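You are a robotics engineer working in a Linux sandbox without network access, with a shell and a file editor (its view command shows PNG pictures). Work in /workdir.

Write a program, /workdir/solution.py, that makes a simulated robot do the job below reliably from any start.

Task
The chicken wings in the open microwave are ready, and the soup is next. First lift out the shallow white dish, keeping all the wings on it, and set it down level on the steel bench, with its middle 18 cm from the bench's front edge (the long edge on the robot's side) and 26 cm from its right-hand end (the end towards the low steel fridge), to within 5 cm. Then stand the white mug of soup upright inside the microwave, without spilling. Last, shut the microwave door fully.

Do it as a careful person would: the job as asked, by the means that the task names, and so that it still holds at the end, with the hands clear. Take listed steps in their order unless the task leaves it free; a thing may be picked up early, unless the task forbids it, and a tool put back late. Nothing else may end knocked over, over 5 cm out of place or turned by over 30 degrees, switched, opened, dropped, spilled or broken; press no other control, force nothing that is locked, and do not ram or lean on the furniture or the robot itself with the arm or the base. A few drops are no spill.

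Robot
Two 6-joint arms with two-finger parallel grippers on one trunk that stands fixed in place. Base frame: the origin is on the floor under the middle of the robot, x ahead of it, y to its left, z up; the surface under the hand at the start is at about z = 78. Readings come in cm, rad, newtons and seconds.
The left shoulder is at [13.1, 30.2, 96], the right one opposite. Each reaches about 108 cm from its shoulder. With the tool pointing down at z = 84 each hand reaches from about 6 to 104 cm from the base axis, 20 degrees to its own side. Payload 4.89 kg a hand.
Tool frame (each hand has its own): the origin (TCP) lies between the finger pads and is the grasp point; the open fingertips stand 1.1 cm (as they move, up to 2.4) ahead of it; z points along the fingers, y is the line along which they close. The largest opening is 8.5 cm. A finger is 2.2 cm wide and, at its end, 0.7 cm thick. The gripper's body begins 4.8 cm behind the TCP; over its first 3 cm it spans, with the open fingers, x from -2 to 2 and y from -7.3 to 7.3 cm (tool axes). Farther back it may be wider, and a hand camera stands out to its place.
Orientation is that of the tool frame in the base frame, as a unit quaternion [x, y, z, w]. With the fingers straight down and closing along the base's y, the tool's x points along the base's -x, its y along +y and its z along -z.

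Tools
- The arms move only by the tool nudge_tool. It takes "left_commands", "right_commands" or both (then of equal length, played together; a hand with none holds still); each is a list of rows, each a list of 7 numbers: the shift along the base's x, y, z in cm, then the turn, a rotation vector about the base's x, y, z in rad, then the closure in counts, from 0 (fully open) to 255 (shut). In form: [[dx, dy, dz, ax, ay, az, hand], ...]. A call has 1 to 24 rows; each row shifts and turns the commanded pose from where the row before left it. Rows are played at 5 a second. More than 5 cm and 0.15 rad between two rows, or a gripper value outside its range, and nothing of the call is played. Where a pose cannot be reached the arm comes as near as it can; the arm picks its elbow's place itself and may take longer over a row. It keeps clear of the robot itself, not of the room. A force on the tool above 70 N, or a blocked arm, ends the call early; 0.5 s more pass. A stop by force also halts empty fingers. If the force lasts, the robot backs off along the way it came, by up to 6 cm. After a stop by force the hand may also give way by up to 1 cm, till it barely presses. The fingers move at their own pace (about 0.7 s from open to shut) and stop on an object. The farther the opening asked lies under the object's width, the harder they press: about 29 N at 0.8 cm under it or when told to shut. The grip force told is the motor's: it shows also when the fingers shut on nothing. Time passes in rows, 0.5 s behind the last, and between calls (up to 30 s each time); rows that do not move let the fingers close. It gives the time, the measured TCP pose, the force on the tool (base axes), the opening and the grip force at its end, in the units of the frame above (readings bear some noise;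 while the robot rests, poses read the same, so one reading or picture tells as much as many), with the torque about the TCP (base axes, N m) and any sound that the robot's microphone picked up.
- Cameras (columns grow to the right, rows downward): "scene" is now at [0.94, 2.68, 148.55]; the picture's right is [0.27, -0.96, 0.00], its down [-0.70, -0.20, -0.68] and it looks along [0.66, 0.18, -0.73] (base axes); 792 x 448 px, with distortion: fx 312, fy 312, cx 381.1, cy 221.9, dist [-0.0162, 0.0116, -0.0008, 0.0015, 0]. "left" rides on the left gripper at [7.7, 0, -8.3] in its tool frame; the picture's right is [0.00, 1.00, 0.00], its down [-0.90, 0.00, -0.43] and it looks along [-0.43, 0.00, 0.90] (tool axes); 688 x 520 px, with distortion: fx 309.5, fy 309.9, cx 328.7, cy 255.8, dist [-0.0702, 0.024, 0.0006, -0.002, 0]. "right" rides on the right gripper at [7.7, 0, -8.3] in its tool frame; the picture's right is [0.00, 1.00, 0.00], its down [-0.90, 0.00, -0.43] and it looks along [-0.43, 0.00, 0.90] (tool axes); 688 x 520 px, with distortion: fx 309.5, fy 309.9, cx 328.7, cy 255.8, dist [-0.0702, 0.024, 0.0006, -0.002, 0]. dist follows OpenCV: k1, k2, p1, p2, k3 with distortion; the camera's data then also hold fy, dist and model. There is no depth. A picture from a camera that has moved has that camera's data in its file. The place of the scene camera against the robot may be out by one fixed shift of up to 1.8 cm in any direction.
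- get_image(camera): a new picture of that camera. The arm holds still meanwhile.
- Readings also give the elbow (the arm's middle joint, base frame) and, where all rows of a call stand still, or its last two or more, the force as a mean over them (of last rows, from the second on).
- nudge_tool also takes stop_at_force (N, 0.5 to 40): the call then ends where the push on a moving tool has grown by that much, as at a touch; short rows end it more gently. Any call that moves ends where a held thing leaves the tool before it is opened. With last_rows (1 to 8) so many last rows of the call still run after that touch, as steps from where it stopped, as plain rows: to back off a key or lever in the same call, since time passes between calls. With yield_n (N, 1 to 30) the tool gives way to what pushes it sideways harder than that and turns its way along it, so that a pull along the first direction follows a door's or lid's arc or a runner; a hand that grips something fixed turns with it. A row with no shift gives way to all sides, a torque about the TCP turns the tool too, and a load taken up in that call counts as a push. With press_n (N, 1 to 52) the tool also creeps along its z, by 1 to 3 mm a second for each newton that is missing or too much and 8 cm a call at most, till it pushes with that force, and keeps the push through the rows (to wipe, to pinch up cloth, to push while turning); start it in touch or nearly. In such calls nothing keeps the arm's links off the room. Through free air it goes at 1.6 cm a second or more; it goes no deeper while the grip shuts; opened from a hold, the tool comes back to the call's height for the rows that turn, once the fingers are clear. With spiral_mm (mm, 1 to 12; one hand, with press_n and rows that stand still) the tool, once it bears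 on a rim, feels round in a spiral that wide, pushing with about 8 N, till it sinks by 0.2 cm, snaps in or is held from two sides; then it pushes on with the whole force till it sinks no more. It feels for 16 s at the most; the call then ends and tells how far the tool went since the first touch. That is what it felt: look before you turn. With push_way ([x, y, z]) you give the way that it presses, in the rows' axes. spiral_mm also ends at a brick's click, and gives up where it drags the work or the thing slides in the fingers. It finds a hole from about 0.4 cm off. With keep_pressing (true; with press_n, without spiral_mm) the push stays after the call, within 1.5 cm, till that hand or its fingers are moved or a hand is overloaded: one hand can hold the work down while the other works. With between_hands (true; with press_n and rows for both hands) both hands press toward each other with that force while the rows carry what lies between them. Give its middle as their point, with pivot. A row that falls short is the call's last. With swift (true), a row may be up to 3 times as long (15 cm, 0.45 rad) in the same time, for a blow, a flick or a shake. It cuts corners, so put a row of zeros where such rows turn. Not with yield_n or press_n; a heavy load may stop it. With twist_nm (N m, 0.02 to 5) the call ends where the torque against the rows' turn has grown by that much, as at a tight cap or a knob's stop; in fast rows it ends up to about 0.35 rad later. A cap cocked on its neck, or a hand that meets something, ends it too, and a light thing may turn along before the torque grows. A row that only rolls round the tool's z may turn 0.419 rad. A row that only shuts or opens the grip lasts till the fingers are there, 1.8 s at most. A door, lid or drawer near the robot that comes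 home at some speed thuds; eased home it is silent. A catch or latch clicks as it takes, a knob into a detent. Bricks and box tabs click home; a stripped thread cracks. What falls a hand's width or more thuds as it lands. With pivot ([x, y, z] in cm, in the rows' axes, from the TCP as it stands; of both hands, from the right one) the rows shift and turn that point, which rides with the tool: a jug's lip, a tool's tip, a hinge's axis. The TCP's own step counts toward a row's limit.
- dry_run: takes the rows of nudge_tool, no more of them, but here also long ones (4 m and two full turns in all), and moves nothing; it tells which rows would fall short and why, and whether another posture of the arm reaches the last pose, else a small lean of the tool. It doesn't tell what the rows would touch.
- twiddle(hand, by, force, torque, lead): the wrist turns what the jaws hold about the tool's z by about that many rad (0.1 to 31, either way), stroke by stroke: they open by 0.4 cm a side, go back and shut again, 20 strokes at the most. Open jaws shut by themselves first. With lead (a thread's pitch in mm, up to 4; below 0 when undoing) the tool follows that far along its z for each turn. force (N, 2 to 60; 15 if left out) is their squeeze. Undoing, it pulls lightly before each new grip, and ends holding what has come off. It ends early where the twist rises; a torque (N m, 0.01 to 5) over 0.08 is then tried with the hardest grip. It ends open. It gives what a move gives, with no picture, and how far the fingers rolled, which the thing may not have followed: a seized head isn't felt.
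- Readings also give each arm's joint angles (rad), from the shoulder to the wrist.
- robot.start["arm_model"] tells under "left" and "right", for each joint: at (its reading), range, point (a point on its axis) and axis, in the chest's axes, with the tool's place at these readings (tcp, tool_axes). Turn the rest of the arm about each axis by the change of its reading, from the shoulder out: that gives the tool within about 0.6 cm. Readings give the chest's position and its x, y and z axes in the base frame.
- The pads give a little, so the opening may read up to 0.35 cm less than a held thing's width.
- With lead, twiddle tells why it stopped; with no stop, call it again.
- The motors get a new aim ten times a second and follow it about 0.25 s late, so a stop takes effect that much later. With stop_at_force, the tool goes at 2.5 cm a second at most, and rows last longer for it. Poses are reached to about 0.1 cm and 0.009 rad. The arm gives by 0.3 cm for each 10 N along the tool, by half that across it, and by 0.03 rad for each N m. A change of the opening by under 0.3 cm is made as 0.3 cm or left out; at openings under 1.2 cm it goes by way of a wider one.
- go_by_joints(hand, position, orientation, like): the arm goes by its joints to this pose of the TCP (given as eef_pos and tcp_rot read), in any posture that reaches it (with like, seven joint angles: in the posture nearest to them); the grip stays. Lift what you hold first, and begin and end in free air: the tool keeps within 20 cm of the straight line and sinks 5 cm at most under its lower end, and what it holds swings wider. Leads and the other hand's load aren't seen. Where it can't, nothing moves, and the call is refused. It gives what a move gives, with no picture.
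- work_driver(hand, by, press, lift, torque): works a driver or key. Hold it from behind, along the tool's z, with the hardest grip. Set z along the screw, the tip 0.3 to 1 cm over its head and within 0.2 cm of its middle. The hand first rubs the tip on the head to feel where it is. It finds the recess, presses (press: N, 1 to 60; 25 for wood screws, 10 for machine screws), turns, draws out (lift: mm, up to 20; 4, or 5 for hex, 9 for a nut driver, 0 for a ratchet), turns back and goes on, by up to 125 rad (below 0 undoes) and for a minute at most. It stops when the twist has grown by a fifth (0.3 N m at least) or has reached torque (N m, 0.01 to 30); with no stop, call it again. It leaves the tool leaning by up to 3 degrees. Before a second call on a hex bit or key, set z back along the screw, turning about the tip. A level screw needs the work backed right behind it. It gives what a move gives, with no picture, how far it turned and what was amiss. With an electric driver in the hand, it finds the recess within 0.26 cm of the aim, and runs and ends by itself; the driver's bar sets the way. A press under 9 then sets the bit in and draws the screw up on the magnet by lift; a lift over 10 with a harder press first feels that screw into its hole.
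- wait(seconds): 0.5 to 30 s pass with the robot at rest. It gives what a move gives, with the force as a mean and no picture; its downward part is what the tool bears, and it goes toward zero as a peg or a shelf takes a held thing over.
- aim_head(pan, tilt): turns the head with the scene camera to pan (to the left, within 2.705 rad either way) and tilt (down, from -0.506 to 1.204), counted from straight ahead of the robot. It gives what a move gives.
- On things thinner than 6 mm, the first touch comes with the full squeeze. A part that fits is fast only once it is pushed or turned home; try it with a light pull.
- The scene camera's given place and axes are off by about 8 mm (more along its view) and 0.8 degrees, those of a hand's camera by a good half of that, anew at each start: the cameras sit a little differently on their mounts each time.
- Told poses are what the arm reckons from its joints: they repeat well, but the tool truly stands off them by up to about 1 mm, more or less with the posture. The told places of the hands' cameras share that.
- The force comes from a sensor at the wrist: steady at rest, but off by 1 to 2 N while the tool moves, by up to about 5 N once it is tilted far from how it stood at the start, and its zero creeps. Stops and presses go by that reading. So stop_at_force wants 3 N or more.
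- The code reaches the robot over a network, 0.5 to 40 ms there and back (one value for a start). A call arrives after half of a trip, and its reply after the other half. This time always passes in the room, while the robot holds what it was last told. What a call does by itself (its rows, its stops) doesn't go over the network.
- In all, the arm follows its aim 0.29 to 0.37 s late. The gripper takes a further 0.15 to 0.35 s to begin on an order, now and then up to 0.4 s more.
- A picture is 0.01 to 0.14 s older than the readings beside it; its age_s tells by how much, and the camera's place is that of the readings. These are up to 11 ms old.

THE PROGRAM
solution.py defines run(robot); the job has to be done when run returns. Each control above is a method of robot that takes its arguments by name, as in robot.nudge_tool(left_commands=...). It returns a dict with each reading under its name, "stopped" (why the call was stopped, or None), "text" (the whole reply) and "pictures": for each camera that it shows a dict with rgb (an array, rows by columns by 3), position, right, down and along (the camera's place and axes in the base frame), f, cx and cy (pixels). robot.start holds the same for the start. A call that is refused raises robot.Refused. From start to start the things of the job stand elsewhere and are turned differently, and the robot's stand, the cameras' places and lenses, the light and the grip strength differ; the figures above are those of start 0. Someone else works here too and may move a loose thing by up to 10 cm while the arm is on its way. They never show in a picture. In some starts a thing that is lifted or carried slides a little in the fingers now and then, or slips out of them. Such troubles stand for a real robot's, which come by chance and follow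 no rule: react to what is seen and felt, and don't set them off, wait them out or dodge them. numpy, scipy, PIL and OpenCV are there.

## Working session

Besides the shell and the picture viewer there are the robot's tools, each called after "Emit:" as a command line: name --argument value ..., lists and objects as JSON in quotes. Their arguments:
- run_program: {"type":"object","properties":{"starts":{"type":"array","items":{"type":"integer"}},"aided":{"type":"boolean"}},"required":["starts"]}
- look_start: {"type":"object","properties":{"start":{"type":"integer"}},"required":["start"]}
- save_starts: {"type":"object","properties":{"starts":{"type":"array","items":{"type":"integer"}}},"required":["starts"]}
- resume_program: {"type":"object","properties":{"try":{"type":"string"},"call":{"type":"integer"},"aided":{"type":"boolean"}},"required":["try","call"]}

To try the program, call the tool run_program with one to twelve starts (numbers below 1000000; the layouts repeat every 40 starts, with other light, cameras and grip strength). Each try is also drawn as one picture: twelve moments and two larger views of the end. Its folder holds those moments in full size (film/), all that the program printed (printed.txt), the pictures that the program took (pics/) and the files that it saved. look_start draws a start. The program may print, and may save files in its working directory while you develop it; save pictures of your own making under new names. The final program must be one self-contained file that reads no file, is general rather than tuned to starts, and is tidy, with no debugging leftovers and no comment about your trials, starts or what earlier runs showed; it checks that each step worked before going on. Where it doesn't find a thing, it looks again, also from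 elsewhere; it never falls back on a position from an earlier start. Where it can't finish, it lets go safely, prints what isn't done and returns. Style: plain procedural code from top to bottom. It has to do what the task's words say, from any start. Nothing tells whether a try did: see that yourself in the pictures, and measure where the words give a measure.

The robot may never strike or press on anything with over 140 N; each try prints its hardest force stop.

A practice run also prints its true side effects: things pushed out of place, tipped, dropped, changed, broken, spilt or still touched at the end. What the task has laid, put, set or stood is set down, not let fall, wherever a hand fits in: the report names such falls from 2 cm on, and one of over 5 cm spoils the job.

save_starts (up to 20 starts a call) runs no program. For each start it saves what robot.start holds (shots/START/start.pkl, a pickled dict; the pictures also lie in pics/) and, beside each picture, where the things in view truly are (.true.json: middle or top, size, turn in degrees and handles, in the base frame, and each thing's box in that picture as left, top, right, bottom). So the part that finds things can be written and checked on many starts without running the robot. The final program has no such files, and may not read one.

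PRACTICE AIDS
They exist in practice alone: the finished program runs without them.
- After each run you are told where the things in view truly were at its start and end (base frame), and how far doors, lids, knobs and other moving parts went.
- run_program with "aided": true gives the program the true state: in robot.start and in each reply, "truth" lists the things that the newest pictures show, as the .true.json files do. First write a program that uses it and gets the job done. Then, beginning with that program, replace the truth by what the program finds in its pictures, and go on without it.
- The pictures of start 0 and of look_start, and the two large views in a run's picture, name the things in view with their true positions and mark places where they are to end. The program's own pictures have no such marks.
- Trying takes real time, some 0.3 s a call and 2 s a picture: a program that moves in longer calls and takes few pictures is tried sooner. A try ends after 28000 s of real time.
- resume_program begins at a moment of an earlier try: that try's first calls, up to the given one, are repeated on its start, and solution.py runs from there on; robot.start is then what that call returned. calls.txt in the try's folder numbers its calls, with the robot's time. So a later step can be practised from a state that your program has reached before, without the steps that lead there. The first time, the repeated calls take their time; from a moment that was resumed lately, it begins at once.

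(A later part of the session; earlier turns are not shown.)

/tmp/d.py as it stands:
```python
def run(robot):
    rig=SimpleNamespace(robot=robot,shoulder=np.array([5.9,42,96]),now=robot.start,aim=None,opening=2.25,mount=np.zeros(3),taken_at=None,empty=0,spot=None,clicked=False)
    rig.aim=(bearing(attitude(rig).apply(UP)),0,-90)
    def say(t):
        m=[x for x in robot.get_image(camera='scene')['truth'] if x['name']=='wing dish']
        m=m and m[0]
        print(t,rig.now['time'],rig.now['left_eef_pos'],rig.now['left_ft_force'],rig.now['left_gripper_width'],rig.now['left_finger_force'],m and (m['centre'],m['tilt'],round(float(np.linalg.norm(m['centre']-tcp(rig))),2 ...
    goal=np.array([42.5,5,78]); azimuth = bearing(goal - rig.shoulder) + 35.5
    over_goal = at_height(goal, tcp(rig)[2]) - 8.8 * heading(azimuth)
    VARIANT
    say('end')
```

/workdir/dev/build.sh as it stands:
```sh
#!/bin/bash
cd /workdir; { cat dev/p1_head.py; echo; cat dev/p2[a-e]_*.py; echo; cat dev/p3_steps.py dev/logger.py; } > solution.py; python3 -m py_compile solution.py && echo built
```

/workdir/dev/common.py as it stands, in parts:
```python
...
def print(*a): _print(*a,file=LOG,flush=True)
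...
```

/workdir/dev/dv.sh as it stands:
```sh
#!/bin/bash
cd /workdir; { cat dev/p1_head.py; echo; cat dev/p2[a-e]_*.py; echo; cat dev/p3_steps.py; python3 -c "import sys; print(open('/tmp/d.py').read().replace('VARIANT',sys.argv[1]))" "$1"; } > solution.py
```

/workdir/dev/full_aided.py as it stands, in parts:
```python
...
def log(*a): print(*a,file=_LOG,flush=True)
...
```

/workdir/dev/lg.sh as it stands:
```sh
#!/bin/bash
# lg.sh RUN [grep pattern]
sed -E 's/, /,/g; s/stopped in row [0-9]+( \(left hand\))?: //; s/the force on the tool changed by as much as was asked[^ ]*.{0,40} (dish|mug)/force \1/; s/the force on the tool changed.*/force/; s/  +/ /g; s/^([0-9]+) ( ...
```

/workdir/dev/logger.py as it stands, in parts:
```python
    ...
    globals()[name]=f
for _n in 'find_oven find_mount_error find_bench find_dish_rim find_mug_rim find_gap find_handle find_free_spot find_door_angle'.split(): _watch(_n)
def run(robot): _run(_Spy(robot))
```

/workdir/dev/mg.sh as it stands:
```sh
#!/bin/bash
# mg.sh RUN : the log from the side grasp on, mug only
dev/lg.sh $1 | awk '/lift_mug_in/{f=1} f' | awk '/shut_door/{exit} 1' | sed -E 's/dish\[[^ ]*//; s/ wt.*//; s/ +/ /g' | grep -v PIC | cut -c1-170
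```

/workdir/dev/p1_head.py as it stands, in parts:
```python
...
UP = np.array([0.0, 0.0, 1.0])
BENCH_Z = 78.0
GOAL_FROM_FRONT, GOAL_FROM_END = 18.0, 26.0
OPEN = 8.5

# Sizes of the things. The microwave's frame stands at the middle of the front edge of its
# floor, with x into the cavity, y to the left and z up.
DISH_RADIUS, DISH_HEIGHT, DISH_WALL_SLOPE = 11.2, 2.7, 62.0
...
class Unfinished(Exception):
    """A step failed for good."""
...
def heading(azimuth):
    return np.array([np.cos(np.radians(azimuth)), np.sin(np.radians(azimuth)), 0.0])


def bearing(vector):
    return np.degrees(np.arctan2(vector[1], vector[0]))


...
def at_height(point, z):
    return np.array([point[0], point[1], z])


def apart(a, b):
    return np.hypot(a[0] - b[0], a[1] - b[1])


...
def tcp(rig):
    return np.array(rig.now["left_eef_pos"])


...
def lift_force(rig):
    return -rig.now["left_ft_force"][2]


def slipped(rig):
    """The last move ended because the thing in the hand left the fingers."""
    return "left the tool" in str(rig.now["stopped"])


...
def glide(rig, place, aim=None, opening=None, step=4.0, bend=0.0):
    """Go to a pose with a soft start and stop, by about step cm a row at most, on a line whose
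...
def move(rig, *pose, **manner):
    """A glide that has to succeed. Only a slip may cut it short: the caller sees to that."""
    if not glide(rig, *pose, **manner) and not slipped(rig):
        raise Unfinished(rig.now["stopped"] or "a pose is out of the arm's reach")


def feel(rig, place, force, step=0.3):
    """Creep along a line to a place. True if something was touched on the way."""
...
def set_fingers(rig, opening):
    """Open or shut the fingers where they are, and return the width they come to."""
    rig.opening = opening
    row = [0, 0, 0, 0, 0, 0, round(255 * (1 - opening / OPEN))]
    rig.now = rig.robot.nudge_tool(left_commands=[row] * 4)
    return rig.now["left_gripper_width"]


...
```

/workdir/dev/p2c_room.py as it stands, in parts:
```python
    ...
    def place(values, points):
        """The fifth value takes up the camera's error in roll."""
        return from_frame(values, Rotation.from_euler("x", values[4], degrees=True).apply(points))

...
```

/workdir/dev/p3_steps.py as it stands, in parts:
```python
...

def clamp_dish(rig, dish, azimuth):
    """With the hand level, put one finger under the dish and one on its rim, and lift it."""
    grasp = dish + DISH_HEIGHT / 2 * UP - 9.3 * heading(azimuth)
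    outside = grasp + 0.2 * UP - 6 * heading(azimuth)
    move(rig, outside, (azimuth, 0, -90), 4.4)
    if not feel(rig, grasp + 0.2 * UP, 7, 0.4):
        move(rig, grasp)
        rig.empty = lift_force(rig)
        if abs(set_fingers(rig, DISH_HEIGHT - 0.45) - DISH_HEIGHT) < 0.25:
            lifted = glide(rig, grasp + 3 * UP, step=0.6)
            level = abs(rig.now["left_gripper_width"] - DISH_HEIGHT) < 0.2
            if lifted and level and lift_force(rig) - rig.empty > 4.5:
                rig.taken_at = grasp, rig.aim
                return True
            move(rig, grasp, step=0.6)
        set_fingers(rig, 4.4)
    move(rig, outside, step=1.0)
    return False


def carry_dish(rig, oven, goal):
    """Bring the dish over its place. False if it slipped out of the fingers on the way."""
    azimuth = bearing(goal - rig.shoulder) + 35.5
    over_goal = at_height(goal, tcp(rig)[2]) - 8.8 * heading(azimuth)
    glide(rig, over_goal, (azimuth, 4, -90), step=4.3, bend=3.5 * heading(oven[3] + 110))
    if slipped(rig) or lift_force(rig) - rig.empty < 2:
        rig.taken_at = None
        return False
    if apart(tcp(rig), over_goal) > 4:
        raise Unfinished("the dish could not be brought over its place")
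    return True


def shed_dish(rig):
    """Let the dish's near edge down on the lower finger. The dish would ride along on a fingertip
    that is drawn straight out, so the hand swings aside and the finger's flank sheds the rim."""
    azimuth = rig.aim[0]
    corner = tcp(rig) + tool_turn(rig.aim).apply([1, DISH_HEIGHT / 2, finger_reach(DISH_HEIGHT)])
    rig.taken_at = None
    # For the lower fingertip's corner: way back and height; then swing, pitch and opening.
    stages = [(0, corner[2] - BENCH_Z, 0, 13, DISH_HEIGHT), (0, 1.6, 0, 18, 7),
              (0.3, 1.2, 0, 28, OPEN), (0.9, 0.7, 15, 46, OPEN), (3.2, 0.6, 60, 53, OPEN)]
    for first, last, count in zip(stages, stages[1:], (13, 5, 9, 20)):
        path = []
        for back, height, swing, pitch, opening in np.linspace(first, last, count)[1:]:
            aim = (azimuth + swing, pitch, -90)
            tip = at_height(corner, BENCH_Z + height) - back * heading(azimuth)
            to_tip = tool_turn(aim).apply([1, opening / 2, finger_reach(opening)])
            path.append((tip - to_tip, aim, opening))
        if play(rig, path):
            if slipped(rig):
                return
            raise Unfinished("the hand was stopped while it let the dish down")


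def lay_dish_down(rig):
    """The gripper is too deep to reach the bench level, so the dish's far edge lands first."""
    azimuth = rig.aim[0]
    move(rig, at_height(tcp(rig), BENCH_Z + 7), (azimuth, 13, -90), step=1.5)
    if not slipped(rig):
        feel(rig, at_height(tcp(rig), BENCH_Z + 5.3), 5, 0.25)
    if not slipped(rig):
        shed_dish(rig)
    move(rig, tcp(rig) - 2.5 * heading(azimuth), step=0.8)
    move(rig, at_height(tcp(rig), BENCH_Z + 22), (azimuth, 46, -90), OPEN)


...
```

Emit:
resume_program --try "036_start236" --call 55 --aided true

```text
start 236: the program ran to its end; ended at 129 s after 2 calls; force stops 0; side effects: wing dish is still touched; picture: runs/047_start236/film.png
truly, at the start (base frame, cm): wing dish middle [111.3, 31.4, 96.7], turned -90.0 degrees; prep bench top [59.5, 43.0, 78.0], turned -90.0 degrees; mug middle [37.9, 25.0, 82.7], turned 62.0 degrees; microwave top [118.9, 33.8, 95.3], turned -90.0 degrees; microwave door middle [75.4, 52.3, 108.2], turned to 85.0 degrees (shut 0.0, open 105.0)
truly, at the end (base frame, cm): wing dish middle [43.2, 5.0, 95.8], turned -92.0 degrees; prep bench top [59.5, 43.0, 78.0], turned -90.0 degrees; mug middle [73.5, 24.5, 82.7], turned 17.0 degrees; microwave top [118.9, 33.8, 95.3], turned -90.0 degrees; microwave door middle [75.4, 52.3, 108.2], turned to 85.0 degrees (shut 0.0, open 105.0); chicken drumette middle [40.7, -0.5, 97.4], turned 111.0 degrees; chicken wing flat middle [42.8, 1.9, 96.5], turned -68.0 degrees; chicken drumette middle [44.5, 9.4, 96.4], turned 37.0 degrees; chicken drumette middle [45.7, 3.8, 95.6], turned 116.0 degrees; chicken wing flat middle [47.8, 6.0, 94.7], turned -67.0 degrees; chicken wing flat middle [46.6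, -1.8, 94.5], turned -159.0 degrees; chicken drumette middle [50.6, 7.6, 93.6], turned 108.0 degrees; utensil drawer middle [42.5, 14.0, 66.7], slid to 0.0 (shut 0.0, open 36.0); dial middle [64.0, -15.0, 82.8], turned to 0.0 degrees (shut 0.0, open 355.0); kitchen timer middle [64.0, -15.0, 79.7], turned -110.0 degrees
truly, parts that move: microwave door turns from 0 (shut) to 105 (open) degrees: 85 at the start, 85 to 85 on the way, 85 at the end; air filter flap turns from 0 (shut) to 60 (open) degrees: 0 at the start, 0 to 0 on the way, 0 at the end; start key slides from 0 (shut) to 2 (open) mm: -0 at the start, -0 to -0 on the way, -0 at the end; double portion key slides from 0 (shut) to 2 (open) mm: -0 at the start, -0 to -0 on the way, -0 at the end; stop key slides from 0 (shut) to 2 (open) mm: -0 at the start, -0 to -0 on the way, -0 at the end; time key slides from 0 (shut) to 2 (open) mm: -0 at the start, -0 to -0 on the way, -0 at the end; full power key slides from 0 (shut) to 2 (open) mm: -0 at the start, -0 to -0 on the way, -0 at the end; utensil drawer slides from 0 (shut) to 360 (open) mm: 0 at the start, 0 to 0 on the way, 0 at the end
end 128.9 [33.83, 6.5, 99.48] [2.7, -0.9, -9.9] 3.56 37.9 ([43.2, 5.0, 95.8], 24, 10.18) None
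```

```bash
cd /workdir; dev/dv.sh 'glide(rig, tcp(rig), (rig.aim[0], -4, -90)); say("lean"); glide(rig, over_goal, (azimuth, -4, -90), step=4.3, bend=3.5 * heading(110))'
```

```text
(no output)
```

Emit:
resume_program --try "036_start236" --call 55 --aided true

```text
start 236: the program ran to its end; ended at 130 s after 4 calls; force stops 0; side effects: wing dish is still touched; wing is still touched; picture: runs/048_start236/film.png
truly, at the start (base frame, cm): wing dish middle [111.3, 31.4, 96.7], turned -90.0 degrees; prep bench top [59.5, 43.0, 78.0], turned -90.0 degrees; mug middle [37.9, 25.0, 82.7], turned 62.0 degrees; microwave top [118.9, 33.8, 95.3], turned -90.0 degrees; microwave door middle [75.4, 52.3, 108.2], turned to 85.0 degrees (shut 0.0, open 105.0)
truly, at the end (base frame, cm): wing dish middle [42.5, 5.1, 100.3], turned -90.0 degrees; prep bench top [59.5, 43.0, 78.0], turned -90.0 degrees; mug middle [73.5, 24.5, 82.7], turned 17.0 degrees; microwave top [118.9, 33.8, 95.3], turned -90.0 degrees; microwave door middle [75.4, 52.3, 108.2], turned to 85.0 degrees (shut 0.0, open 105.0); chicken drumette middle [38.2, 9.9, 100.7], turned 34.0 degrees; chicken drumette middle [36.0, 2.0, 100.8], turned 108.0 degrees; chicken wing flat middle [39.0, 3.4, 100.8], turned -65.0 degrees; chicken drumette middle [42.4, 5.3, 101.3], turned 116.0 degrees; chicken wing flat middle [45.9, 6.3, 101.3], turned -70.0 degrees; chicken wing flat middle [43.5, -1.2, 101.2], turned -165.0 degrees; chicken drumette middle [49.2, 7.8, 101.5], turned 113.0 degrees; utensil drawer middle [42.5, 14.0, 66.7], slid to 0.0 (shut 0.0, open 36.0); dial middle [64.0, -15.0, 82.8], turned to 0.0 degrees (shut 0.0, open 355.0); kitchen timer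 middle [64.0, -15.0, 79.7], turned -110.0 degrees
truly, parts that move: microwave door turns from 0 (shut) to 105 (open) degrees: 85 at the start, 85 to 85 on the way, 85 at the end; air filter flap turns from 0 (shut) to 60 (open) degrees: 0 at the start, 0 to 0 on the way, 0 at the end; start key slides from 0 (shut) to 2 (open) mm: -0 at the start, -0 to -0 on the way, -0 at the end; double portion key slides from 0 (shut) to 2 (open) mm: -0 at the start, -0 to -0 on the way, -0 at the end; stop key slides from 0 (shut) to 2 (open) mm: -0 at the start, -0 to -0 on the way, -0 at the end; time key slides from 0 (shut) to 2 (open) mm: -0 at the start, -0 to -0 on the way, -0 at the end; full power key slides from 0 (shut) to 2 (open) mm: -0 at the start, -0 to -0 on the way, -0 at the end; utensil drawer slides from 0 (shut) to 360 (open) mm: 0 at the start, 0 to 0 on the way, 0 at the end
lean 124.4 [94.66, 29.57, 99.53] [2.5, -2.3, -10.3] 2.67 22.9 ([103.6, 31.7, 100.5], 5, 9.24) None
end 129.9 [33.94, 6.41, 99.56] [3.1, -1.7, -9.6] 2.59 16.7 ([42.5, 5.1, 100.3], 4, 8.69) None
```

```bash
cd /workdir; python3 - <<'EOF'
f='dev/p3_steps.py'; s=open(f).read()
a=s.index('def clamp_dish'); b=s.index('def shed_dish')
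s=s[:a]+'''def clamp_dish(rig, dish, azimuth):
    """With the hand level, put one finger under the dish and one on its rim, and lift it."""
    aim = (azimuth, 0, -90)
    grasp = dish + DISH_HEIGHT / 2 * UP - 9.3 * heading(azimuth)
    outside = grasp + 0.2 * UP - 6 * heading(azimuth)
    move(rig, outside, aim, 4.4)
    if not feel(rig, grasp + 0.2 * UP, 7, 0.4):
        move(rig, grasp)
        rig.empty = lift_force(rig)
        if abs(set_fingers(rig, DISH_HEIGHT - 0.45) - DISH_HEIGHT) < 0.25:
            lifted = glide(rig, grasp + 3 * UP, (azimuth, CARRY_PITCH, -90), step=0.6)
            sags = rig.now["left_gripper_width"] > DISH_HEIGHT + 0.2
            if lifted and not sags and lift_force(rig) - rig.empty > 4.5:
                rig.taken_at = grasp, aim
                return True
            move(rig, grasp, aim, step=0.6)
        set_fingers(rig, 4.4)
    move(rig, outside, step=1.0)
    return False


def carry_dish(rig, oven, goal):
    """Bring the dish over its place. False if it slipped out of the fingers on the way."""
    azimuth = bearing(goal - rig.shoulder) + 35.5
    over_goal = at_height(goal, tcp(rig)[2]) - 8.8 * heading(azimuth)
    glide(rig, over_goal, (azimuth, CARRY_PITCH, -90), step=4.3, bend=3.5 * heading(oven[3] + 110))
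    if slipped(rig) or lift_force(rig) - rig.empty < 2:
        rig.taken_at = None
        return False
    if apart(tcp(rig), over_goal) > 4:
        raise Unfinished("the dish could not be brought over its place")
    return True


'''+s[b:]
s=s.replace('''    move(rig, at_height(tcp(rig), BENCH_Z + 7), (azimuth, 13, -90), step=1.5)
    if not slipped(rig):
        feel(''','''    move(rig, at_height(tcp(rig), BENCH_Z + 10.5), step=1.8)
    if not slipped(rig):
        move(rig, at_height(tcp(rig), BENCH_Z + 7), (azimuth, 13, -90), step=0.9)
    if not slipped(rig):
        feel(''')
open(f,'w').write(s)
f='dev/p1_head.py'; s=open(f).read()
s=s.replace("OPEN = 8.5\n","OPEN = 8.5\nCARRY_PITCH = -4.0  # the dish leans back a little, so that its weight seats it in the fingers\n")
open(f,'w').write(s)
EOF
sed -i "s/find_free_spot find_door_angle/find_free_spot find_door_angle/" dev/logger.py; dev/build.sh
```

```text
built
```

Emit:
run_program --starts '[236,12,248,243,114,103]' --aided true

```text
start 236: the program ran to its end; ended at 277 s after 105 calls; force stops 0; side effects: none; picture: runs/049_start236/film.png
truly, at the start (base frame, cm): wing dish middle [111.3, 31.4, 96.7], turned -90.0 degrees; prep bench top [59.5, 43.0, 78.0], turned -90.0 degrees; mug middle [37.9, 25.0, 82.7], turned 62.0 degrees; microwave top [118.9, 33.8, 95.3], turned -90.0 degrees; microwave door middle [75.4, 52.3, 108.2], turned to 85.0 degrees (shut 0.0, open 105.0)
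truly, at the end (base frame, cm): wing dish middle [43.1, 4.5, 79.4], turned -88.0 degrees; prep bench top [59.5, 43.0, 78.0], turned -90.0 degrees; mug middle [106.9, 29.7, 100.1], turned 98.0 degrees; microwave top [118.9, 33.8, 95.3], turned -90.0 degrees; microwave door middle [96.9, 32.3, 108.2], turned to 0.0 degrees (shut 0.0, open 105.0); defrost key middle [96.0, 7.8, 114.8], slid to -0.0 (shut 0.0, open 0.2); half power key middle [96.0, 7.8, 112.8], slid to -0.0 (shut 0.0, open 0.2); number one key middle [96.0, 5.5, 114.1], slid to -0.0 (shut 0.0, open 0.2); medium power key middle [96.0, 7.8, 110.7], slid to -0.0 (shut 0.0, open 0.2); full power key middle [96.0, 7.8, 108.7], slid to -0.0 (shut 0.0, open 0.2); number two key middle [96.0, 3.3, 114.1], slid to -0.0 (shut 0.0, open 0.2); number three key middle [96.0, 5.5, 110.6], slid to -0.0 (shut 0.0, open 0.2); number four key middle [96.0, 3.3, 110.6], slid to -0.0 (shut 0.0, open 0.2); time key middle [96.0, 7.8, 105.9], slid to -0.0 (shut 0.0, open 0.2); number five key middle [96.0, 5.5, 107.1], slid to -0.0 (shut 0.0, open 0.2); number six key middle [96.0, 3.3, 107.1], slid to -0.0 (shut 0.0, open 0.2)
truly, parts that move: microwave door turns from 0 (shut) to 105 (open) degrees: 85 at the start, -0 to 85 on the way, 0 at the end; defrost key slides from 0 (shut) to 2 (open) mm: -0 at the start, -0 to -0 on the way, -0 at the end; half power key slides from 0 (shut) to 2 (open) mm: -0 at the start, -0 to -0 on the way, -0 at the end; medium power key slides from 0 (shut) to 2 (open) mm: -0 at the start, -0 to -0 on the way, -0 at the end; full power key slides from 0 (shut) to 2 (open) mm: -0 at the start, -0 to -0 on the way, -0 at the end; number one key slides from 0 (shut) to 2 (open) mm: -0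 at the start, -0 to -0 on the way, -0 at the end; time key slides from 0 (shut) to 2 (open) mm: -0 at the start, -0 to -0 on the way, -0 at the end; number three key slides from 0 (shut) to 2 (open) mm: -0 at the start, -0 to -0 on the way, -0 at the end
Done: the dish is on the bench, the mug is in the microwave, the door is shut.

start 12: the program ran to its end; ended at 283 s after 107 calls; force stops 0; side effects: none; picture: runs/049_start12/film.png
truly, at the start (base frame, cm): wing dish middle [111.3, 31.4, 96.7], turned -90.0 degrees; prep bench top [59.5, 43.0, 78.0], turned -90.0 degrees; mug middle [57.3, 24.8, 82.7], turned -79.0 degrees; microwave door middle [75.4, 52.3, 108.2], turned to 85.0 degrees (shut 0.0, open 105.0)
truly, at the end (base frame, cm): wing dish middle [43.4, 4.9, 79.4], turned -88.0 degrees; prep bench top [59.5, 43.0, 78.0], turned -90.0 degrees; mug middle [106.7, 29.8, 100.1], turned 98.0 degrees; microwave top [118.9, 33.8, 95.3], turned -90.0 degrees; microwave door middle [96.9, 32.3, 108.2], turned to 0.0 degrees (shut 0.0, open 105.0); defrost key middle [96.0, 7.8, 114.8], slid to -0.0 (shut 0.0, open 0.2); half power key middle [96.0, 7.8, 112.8], slid to -0.0 (shut 0.0, open 0.2); number one key middle [96.0, 5.5, 114.1], slid to -0.0 (shut 0.0, open 0.2); medium power key middle [96.0, 7.8, 110.7], slid to -0.0 (shut 0.0, open 0.2); full power key middle [96.0, 7.8, 108.7], slid to -0.0 (shut 0.0, open 0.2); number two key middle [96.0, 3.3, 114.1], slid to -0.0 (shut 0.0, open 0.2); number three key middle [96.0, 5.5, 110.6], slid to -0.0 (shut 0.0, open 0.2); number four key middle [96.0, 3.3, 110.6], slid to -0.0 (shut 0.0, open 0.2); time key middle [96.0, 7.8, 105.9], slid to -0.0 (shut 0.0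, open 0.2); number five key middle [96.0, 5.5, 107.1], slid to -0.0 (shut 0.0, open 0.2); number six key middle [96.0, 3.3, 107.1], slid to -0.0 (shut 0.0, open 0.2)
truly, parts that move: microwave door turns from 0 (shut) to 105 (open) degrees: 85 at the start, -0 to 85 on the way, 0 at the end; defrost key slides from 0 (shut) to 2 (open) mm: -0 at the start, -0 to -0 on the way, -0 at the end; half power key slides from 0 (shut) to 2 (open) mm: -0 at the start, -0 to -0 on the way, -0 at the end; medium power key slides from 0 (shut) to 2 (open) mm: -0 at the start, -0 to -0 on the way, -0 at the end; full power key slides from 0 (shut) to 2 (open) mm: -0 at the start, -0 to -0 on the way, -0 at the end; number one key slides from 0 (shut) to 2 (open) mm: -0 at the start, -0 to -0 on the way, -0 at the end; time key slides from 0 (shut) to 2 (open) mm: -0 at the start, -0 to -0 on the way, -0 at the end; number three key slides from 0 (shut) to 2 (open) mm: -0 at the start, -0 to -0 on the way, -0 at the end
Done: the dish is on the bench, the mug is in the microwave, the door is shut.

start 248: the program ran to its end; ended at 284 s after 105 calls; force stops 0; side effects: none; picture: runs/049_start248/film.png
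truly, at the start (base frame, cm): wing dish middle [111.2, 31.4, 96.7], turned -90.0 degrees; prep bench top [59.5, 43.0, 78.0], turned -90.0 degrees; mug middle [38.7, 28.6, 82.7], turned -108.0 degrees; microwave top [118.9, 33.8, 95.3], turned -90.0 degrees; microwave door middle [75.4, 52.3, 108.2], turned to 85.0 degrees (shut 0.0, open 105.0); dial middle [64.0, -15.0, 82.8], turned to 0.0 degrees (shut 0.0, open 355.0); kitchen timer middle [64.0, -15.0, 79.7], turned -110.0 degrees
truly, at the end (base frame, cm): wing dish middle [43.3, 4.4, 79.4], turned -88.0 degrees; prep bench top [59.5, 43.0, 78.0], turned -90.0 degrees; mug middle [106.6, 29.6, 100.1], turned 101.0 degrees; microwave top [118.9, 33.8, 95.3], turned -90.0 degrees; microwave door middle [96.9, 32.4, 108.2], turned to 0.0 degrees (shut 0.0, open 105.0); defrost key middle [96.0, 7.8, 114.8], slid to -0.0 (shut 0.0, open 0.2); half power key middle [96.0, 7.8, 112.8], slid to -0.0 (shut 0.0, open 0.2); number one key middle [96.0, 5.5, 114.1], slid to -0.0 (shut 0.0, open 0.2); medium power key middle [96.0, 7.8, 110.7], slid to -0.0 (shut 0.0, open 0.2); full power key middle [96.0, 7.8, 108.7], slid to -0.0 (shut 0.0, open 0.2); number two key middle [96.0, 3.3, 114.1], slid to -0.0 (shut 0.0, open 0.2); number three key middle [96.0, 5.5, 110.6], slid to -0.0 (shut 0.0, open 0.2); number four key middle [96.0, 3.3, 110.6], slid to -0.0 (shut 0.0, open 0.2); time key middle [96.0, 7.8, 105.9], slid to -0.0 (shut 0.0, open 0.2); number five key middle [96.0, 5.5, 107.1], slid to -0.0 (shut 0.0, open 0.2); number six key middle [96.0, 3.3, 107.1], slid to -0.0 (shut 0.0, open 0.2)
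truly, parts that move: microwave door turns from 0 (shut) to 105 (open) degrees: 85 at the start, -0 to 85 on the way, 0 at the end; dial turns from 0 (shut) to 355 (open) degrees: 0 at the start, 0 to 0 on the way, 0 at the end; defrost key slides from 0 (shut) to 2 (open) mm: -0 at the start, -0 to -0 on the way, -0 at the end; half power key slides from 0 (shut) to 2 (open) mm: -0 at the start, -0 to -0 on the way, -0 at the end; medium power key slides from 0 (shut) to 2 (open) mm: -0 at the start, -0 to -0 on the way, -0 at the end; full power key slides from 0 (shut) to 2 (open) mm: -0 at the start, -0 to -0 on the way, -0 at the end; number one key slides from 0 (shut) to 2 (open) mm: -0 at the start, -0 to -0 on the way, -0 at the end; time key slides from 0 (shut) to 2 (open) mm: -0 at the start, -0 to -0 on the way, -0 at the end
Done: the dish is on the bench, the mug is in the microwave, the door is shut.

start 243: the program ran to its end; ended at 286 s after 108 calls; force stops 0; side effects: none; picture: runs/049_start243/film.png
truly, at the start (base frame, cm): wing dish middle [111.3, 51.4, 96.7], turned -90.0 degrees; prep bench top [59.5, 63.0, 78.0], turned -90.0 degrees; mug middle [27.3, 71.4, 82.7], turned 91.0 degrees; microwave door middle [75.4, 72.3, 108.2], turned to 85.0 degrees (shut 0.0, open 105.0)
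truly, at the end (base frame, cm): wing dish middle [43.7, 25.1, 79.4], turned -68.0 degrees; prep bench top [59.5, 63.0, 78.0], turned -90.0 degrees; mug middle [106.5, 50.0, 100.1], turned 98.0 degrees; microwave door middle [96.9, 52.3, 108.2], turned to 0.0 degrees (shut 0.0, open 105.0); defrost key middle [96.0, 27.8, 114.8], slid to -0.0 (shut 0.0, open 0.2); half power key middle [96.0, 27.8, 112.8], slid to -0.0 (shut 0.0, open 0.2); number one key middle [96.0, 25.5, 114.1], slid to -0.0 (shut 0.0, open 0.2); medium power key middle [96.0, 27.8, 110.7], slid to -0.0 (shut 0.0, open 0.2); full power key middle [96.0, 27.8, 108.7], slid to -0.0 (shut 0.0, open 0.2); number two key middle [96.0, 23.3, 114.1], slid to -0.0 (shut 0.0, open 0.2); number three key middle [96.0, 25.5, 110.6], slid to -0.0 (shut 0.0, open 0.2); number four key middle [96.0, 23.3, 110.6], slid to -0.0 (shut 0.0, open 0.2); time key middle [96.0, 27.8, 105.9], slid to -0.0 (shut 0.0, open 0.2); number five key middle [96.0, 25.5, 107.1], slid to -0.0 (shut 0.0, open 0.2); number six key middle [96.0, 23.3, 107.1], slid to -0.0 (shut 0.0, open 0.2); stop key middle [96.0, 27.8, 103.1], slid to -0.0 (shut 0.0, open 0.2)
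truly, parts that move: microwave door turns from 0 (shut) to 105 (open) degrees: 85 at the start, -0 to 85 on the way, 0 at the end; dial turns from 0 (shut) to 355 (open) degrees: 0 at the start, 0 to 0 on the way, 0 at the end; defrost key slides from 0 (shut) to 2 (open) mm: -0 at the start, -0 to -0 on the way, -0 at the end; number one key slides from 0 (shut) to 2 (open) mm: -0 at the start, -0 to -0 on the way, -0 at the end; half power key slides from 0 (shut) to 2 (open) mm: -0 at the start, -0 to -0 on the way, -0 at the end; number two key slides from 0 (shut) to 2 (open) mm: -0 at the start, -0 to -0 on the way, -0 at the end; medium power key slides from 0 (shut) to 2 (open) mm: -0 at the start, -0 to -0 on the way, -0 at the end; number three key slides from 0 (shut) to 2 (open) mm: -0 at the start, -0 to -0 on the way, -0 at the end
Done: the dish is on the bench, the mug is in the microwave, the door is shut.

start 114: the program ran to its end; ended at 280 s after 106 calls; force stops 0; side effects: none; picture: runs/049_start114/film.png
truly, at the start (base frame, cm): wing dish middle [111.3, 31.4, 96.7], turned -90.0 degrees; prep bench top [59.5, 43.0, 78.0], turned -90.0 degrees; mug middle [43.6, 26.4, 82.7], turned -6.0 degrees; microwave door middle [75.4, 52.3, 108.2], turned to 85.0 degrees (shut 0.0, open 105.0)
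truly, at the end (base frame, cm): wing dish middle [43.8, 4.7, 79.4], turned -89.0 degrees; prep bench top [59.5, 43.0, 78.0], turned -90.0 degrees; mug middle [106.9, 29.6, 100.1], turned 98.0 degrees; microwave top [118.9, 33.8, 95.3], turned -90.0 degrees; microwave door middle [96.9, 32.3, 108.2], turned to 0.0 degrees (shut 0.0, open 105.0); defrost key middle [96.0, 7.8, 114.8], slid to -0.0 (shut 0.0, open 0.2); half power key middle [96.0, 7.8, 112.8], slid to -0.0 (shut 0.0, open 0.2); number one key middle [96.0, 5.5, 114.1], slid to -0.0 (shut 0.0, open 0.2); medium power key middle [96.0, 7.8, 110.7], slid to -0.0 (shut 0.0, open 0.2); full power key middle [96.0, 7.8, 108.7], slid to -0.0 (shut 0.0, open 0.2); number two key middle [96.0, 3.3, 114.1], slid to -0.0 (shut 0.0, open 0.2); number three key middle [96.0, 5.5, 110.6], slid to -0.0 (shut 0.0, open 0.2); number four key middle [96.0, 3.3, 110.6], slid to -0.0 (shut 0.0, open 0.2); time key middle [96.0, 7.8, 105.9], slid to -0.0 (shut 0.0, open 0.2); number five key middle [96.0, 5.5, 107.1], slid to -0.0 (shut 0.0, open 0.2); number six key middle [96.0, 3.3, 107.1], slid to -0.0 (shut 0.0, open 0.2)
truly, parts that move: microwave door turns from 0 (shut) to 105 (open) degrees: 85 at the start, -0 to 85 on the way, 0 at the end; defrost key slides from 0 (shut) to 2 (open) mm: -0 at the start, -0 to -0 on the way, -0 at the end; half power key slides from 0 (shut) to 2 (open) mm: -0 at the start, -0 to -0 on the way, -0 at the end; medium power key slides from 0 (shut) to 2 (open) mm: -0 at the start, -0 to -0 on the way, -0 at the end; full power key slides from 0 (shut) to 2 (open) mm: -0 at the start, -0 to -0 on the way, -0 at the end; number one key slides from 0 (shut) to 2 (open) mm: -0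 at the start, -0 to -0 on the way, -0 at the end; time key slides from 0 (shut) to 2 (open) mm: -0 at the start, -0 to -0 on the way, -0 at the end; number three key slides from 0 (shut) to 2 (open) mm: -0 at the start, -0 to -0 on the way, -0 at the end
Done: the dish is on the bench, the mug is in the microwave, the door is shut.

start 103: the program ran to its end; ended at 291 s after 105 calls; force stops 0; side effects: none; picture: runs/049_start103/film.png
truly, at the start (base frame, cm): wing dish middle [111.3, 31.4, 96.7], turned -90.0 degrees; prep bench top [59.5, 43.0, 78.0], turned -90.0 degrees; mug middle [31.1, 31.3, 82.7], turned 180.0 degrees; microwave door middle [75.4, 52.3, 108.2], turned to 85.0 degrees (shut 0.0, open 105.0); soup tub lid middle [59.0, 81.5, 91.8], turned -90.0 degrees
truly, at the end (base frame, cm): wing dish middle [42.6, 6.1, 79.4], turned -86.0 degrees; prep bench top [59.5, 43.0, 78.0], turned -90.0 degrees; mug middle [106.9, 30.7, 100.1], turned 98.0 degrees; microwave door middle [96.9, 32.3, 108.2], turned to 0.0 degrees (shut 0.0, open 105.0); defrost key middle [96.0, 7.8, 114.8], slid to -0.0 (shut 0.0, open 0.2); half power key middle [96.0, 7.8, 112.8], slid to -0.0 (shut 0.0, open 0.2); number one key middle [96.0, 5.5, 114.1], slid to -0.0 (shut 0.0, open 0.2); medium power key middle [96.0, 7.8, 110.7], slid to -0.0 (shut 0.0, open 0.2); full power key middle [96.0, 7.8, 108.7], slid to -0.0 (shut 0.0, open 0.2); number two key middle [96.0, 3.3, 114.1], slid to -0.0 (shut 0.0, open 0.2); number three key middle [96.0, 5.5, 110.6], slid to -0.0 (shut 0.0, open 0.2); number four key middle [96.0, 3.3, 110.6], slid to -0.0 (shut 0.0, open 0.2); time key middle [96.0, 7.8, 105.9], slid to -0.0 (shut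 0.0, open 0.2); number five key middle [96.0, 5.5, 107.1], slid to -0.0 (shut 0.0, open 0.2); number six key middle [96.0, 3.3, 107.1], slid to -0.0 (shut 0.0, open 0.2); stop key middle [96.0, 7.8, 103.1], slid to -0.0 (shut 0.0, open 0.2)
truly, parts that move: microwave door turns from 0 (shut) to 105 (open) degrees: 85 at the start, -0 to 85 on the way, 0 at the end; defrost key slides from 0 (shut) to 2 (open) mm: -0 at the start, -0 to -0 on the way, -0 at the end; half power key slides from 0 (shut) to 2 (open) mm: -0 at the start, -0 to -0 on the way, -0 at the end; medium power key slides from 0 (shut) to 2 (open) mm: -0 at the start, -0 to -0 on the way, -0 at the end; full power key slides from 0 (shut) to 2 (open) mm: -0 at the start, -0 to -0 on the way, -0 at the end; number one key slides from 0 (shut) to 2 (open) mm: -0 at the start, -0 to -0 on the way, -0 at the end; time key slides from 0 (shut) to 2 (open) mm: -0 at the start, -0 to -0 on the way, -0 at the end; number three key slides from 0 (shut) to 2 (open) mm: -0 at the start, -0 to -0 on the way, -0 at the end
Done: the dish is on the bench, the mug is in the microwave, the door is shut.
```

```bash
cd /workdir; cat > dev/hold.py <<'EOF'
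# per run: the dish's distance from the TCP / tilt while held; the mug's height under the TCP / tilt in the side hold
import sys,re
for d in sys.argv[1:]:
    dd=[];mm=[];side=False;stops=[]
    for l in open(d+'/log.txt'):
        m=re.match(r'(\d+) (\S+) [\d.]+ p \[([^\]]*)\] F \[([^\]]*)\] w (\S+) gf (\S+)',l)
        if not m: continue
        p=eval(m[3]); k=re.search(r'mug\[([^\]]*)\](\S+)/(\d+)',l); j=re.search(r'dish\[([^\]]*)\](\S+)/(\d+)',l)
        side|='lift_mug_in' in m[2]
        if 'STOP' in l and not re.search('stand_mug|drag_dish|lay_dish|shut_door',m[2]): stops.append(m[2])
        if k and side and float(m[6])>3 and float(m[5])>7: mm.append(f"{p[2]-eval(k[1])[2]:.1f}/{k[3]}")
        if j and re.search('clamp_dish|carry_dish|lay_dish',m[2]) and float(m[6])>5: c=eval(j[1]); dd.append(f"{sum((a-b)**2 for a,b in zip(c,p))**.5:.1f}/{j[3]}")
    print(d.split('start')[1],'dish',*dd,'| mug',*mm,stops or '')
EOF
python3 dev/hold.py runs/049_*; dev/mg.sh 049_start248 | sed -n 5,16p; dev/lg.sh 049_start236 'carry_dish|lay_dish|shed' | sed -E 's/ mug\[.*//' | cut -c1-150; grep -h "SEE find_mug_rim" runs/049_*/log.txt | awk '/\[10[0-9]\./' | cut -c1-120
```

```text
103 dish 9.3/0 9.2/6 9.1/5 9.1/4 9.2/12 9.2/13 | mug 0.7/0 0.6/0 0.6/0 0.6/0 0.6/0 
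114 dish 9.4/1 9.3/5 9.4/5 9.3/5 9.4/12 9.4/12 | mug 0.6/0 0.5/0 0.6/0 0.5/0 0.5/0 
12 dish 9.3/0 9.4/7 9.2/5 9.1/5 9.1/12 9.1/12 | mug 0.6/0 0.5/1 0.5/0 0.6/0 0.5/0 
236 dish 9.3/1 9.3/6 8.8/5 8.8/5 8.7/12 8.8/12 | mug 0.7/0 0.6/0 0.6/0 0.6/0 0.6/0 
243 dish 9.4/1 9.3/5 9.4/5 9.4/5 9.4/12 9.4/12 | mug 0.5/0 1.3/4 1.4/4 1.2/1 1.2/1 
248 dish 9.3/1 9.3/5 9.1/4 9.2/4 9.1/13 9.1/13 | mug 0.6/0 0.6/1 1.3/4 1.3/5 1.3/3 
79 grasp_mug 201.3 p [65.78,23.51,83.73] F [3.3,-0.1,1.1] w 8.51 gf 0.0 mug[71.8,25.7,82.7]95/0
80 feel:grasp_mug 204.5 p [72.28,23.87,83.29] F [3.2,0.2,0.5] w 8.51 gf 0.1 mug[71.8,25.7,82.7]95/0
81 set_fingers:grasp_mug 206.4 p [72.27,23.88,83.29] F [4.2,0.4,0.7] w 7.84 gf 35.2 mug[71.8,25.6,82.7]94/0
82 carry_mug/grasp_mug 208.1 p [72.24,23.91,85.46] F [3.8,-0.2,-4.2] w 7.84 gf 34.6 mug[71.7,25.6,84.9]94/1
83 lift_mug_in 211.4 p [72.21,23.91,103.9] F [3.4,0.3,-4.4] w 8.0 gf 34.4 mug[71.5,25.7,102.6]98/4
84 lift_mug_in 216.3 p [107.62,27.72,103.56] F [3.3,-0.2,-4.1] w 8.0 gf 34.1 mug[106.9,29.5,102.3]98/5
85 feel:stand_mug 218.8 p [107.62,27.67,101.56] F [3.9,-0.1,-4.0] w 7.96 gf 32.4 STOP force mug[106.9,29.4,100.3]98/3
86 set_fingers:stand_mug 220.7 p [107.6,27.68,101.65] F [3.9,0.1,-1.3] w 8.51 gf 0.0 mug[106.7,29.7,100.4]99/4
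87 feel:stand_mug 222.3 p [107.59,27.66,100.39] F [3.5,0.1,1.3] w 8.51 gf 0.1 mug[106.7,29.7,100.1]100/0
88 lift_mug_in 226.0 p [91.76,25.66,101.25] F [3.7,0.2,0.8] w 8.51 gf 0.1 mug[106.6,29.6,100.1]101/0
89 lift_mug_in 230.3 p [68.6,20.01,110.21] F [4.0,0.3,1.1] w 8.51 gf 0.0 mug[106.6,29.6,100.1]101/0
90 flip_wrist 235.0 p [54.8,5.82,118.85] F [2.2,1.9,0.6] w 8.51 gf 0.0 mug[106.6,29.6,100.1]101/0
58 carry_dish/take_dish_out 131.8 p [33.32,6.8,99.48] F [2.5,-1.1,-10.5] w 2.65 gf 16.6 dish[41.9,5.2,100.5]-92/5
59 lay_dish_down 134.5 p [33.39,6.76,88.52] F [2.1,-1.5,-9.6] w 2.65 gf 16.6 dish[42.0,5.1,89.6]-92/5
60 lay_dish_down 136.7 p [33.34,6.82,84.99] F [2.1,-0.6,-9.1] w 2.65 gf 16.5 dish[41.8,5.2,83.5]-92/12
61 feel:lay_dish_down 138.8 p [33.36,6.81,83.31] F [2.4,-1.3,-9.4] w 2.65 gf 16.5 dish[41.9,5.2,81.8]-92/12
62 shed_dish/lay_dish_down 141.8 p [34.87,6.45,83.45] F [1.0,-0.2,-6.1] w 7.05 gf 1.6 dish[42.0,5.2,80.6]-91/8
63 shed_dish/lay_dish_down 143.3 p [36.04,6.37,83.51] F [0.9,-0.1,-6.2] w 8.53 gf 0.0 dish[42.2,5.2,80.5]-92/7
64 shed_dish/lay_dish_down 145.5 p [36.52,6.85,82.44] F [0.3,-0.4,-5.1] w 8.53 gf 0.4 dish[42.4,5.0,80.4]-90/7
65 shed_dish/lay_dish_down 149.9 p [33.09,8.75,82.05] F [2.3,-0.8,-1.1] w 8.53 gf 0.1 dish[43.1,4.5,79.4]-88/0
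66 lay_dish_down 151.6 p [30.62,9.17,82.04] F [2.2,-1.2,-0.7] w 8.53 gf 0.0 dish[43.1,4.5,79.4]-88/0
67 lay_dish_down 154.7 p [30.62,9.18,100.03] F [2.1,-0.7,-3.0] w 8.53 gf 0.0 dish[43.1,4.5,79.4]-88/0
   SEE find_mug_rim [106.73, 28.99, 95.67] err [-0.44, 0.17, 0.27] q [0.98]
   SEE find_mug_rim [107.09, 27.79, 95.19] err [-0.07, 0.07, -0.21] q [0.93]
   SEE find_mug_rim [106.94, 28.13, 95.23] err [-0.03, 0.21, -0.17] q [0.96]
   SEE find_mug_rim [107.29, 27.95, 94.83] err [0.12, 0.13, -0.57] q [0.87]
   SEE find_mug_rim [106.6, 48.23, 95.31] err [-0.17, 0.11, -0.09] q [0.94]
   SEE find_mug_rim [107.0, 27.71, 94.94] err [0.04, -0.03, -0.46] q [0.84]
```

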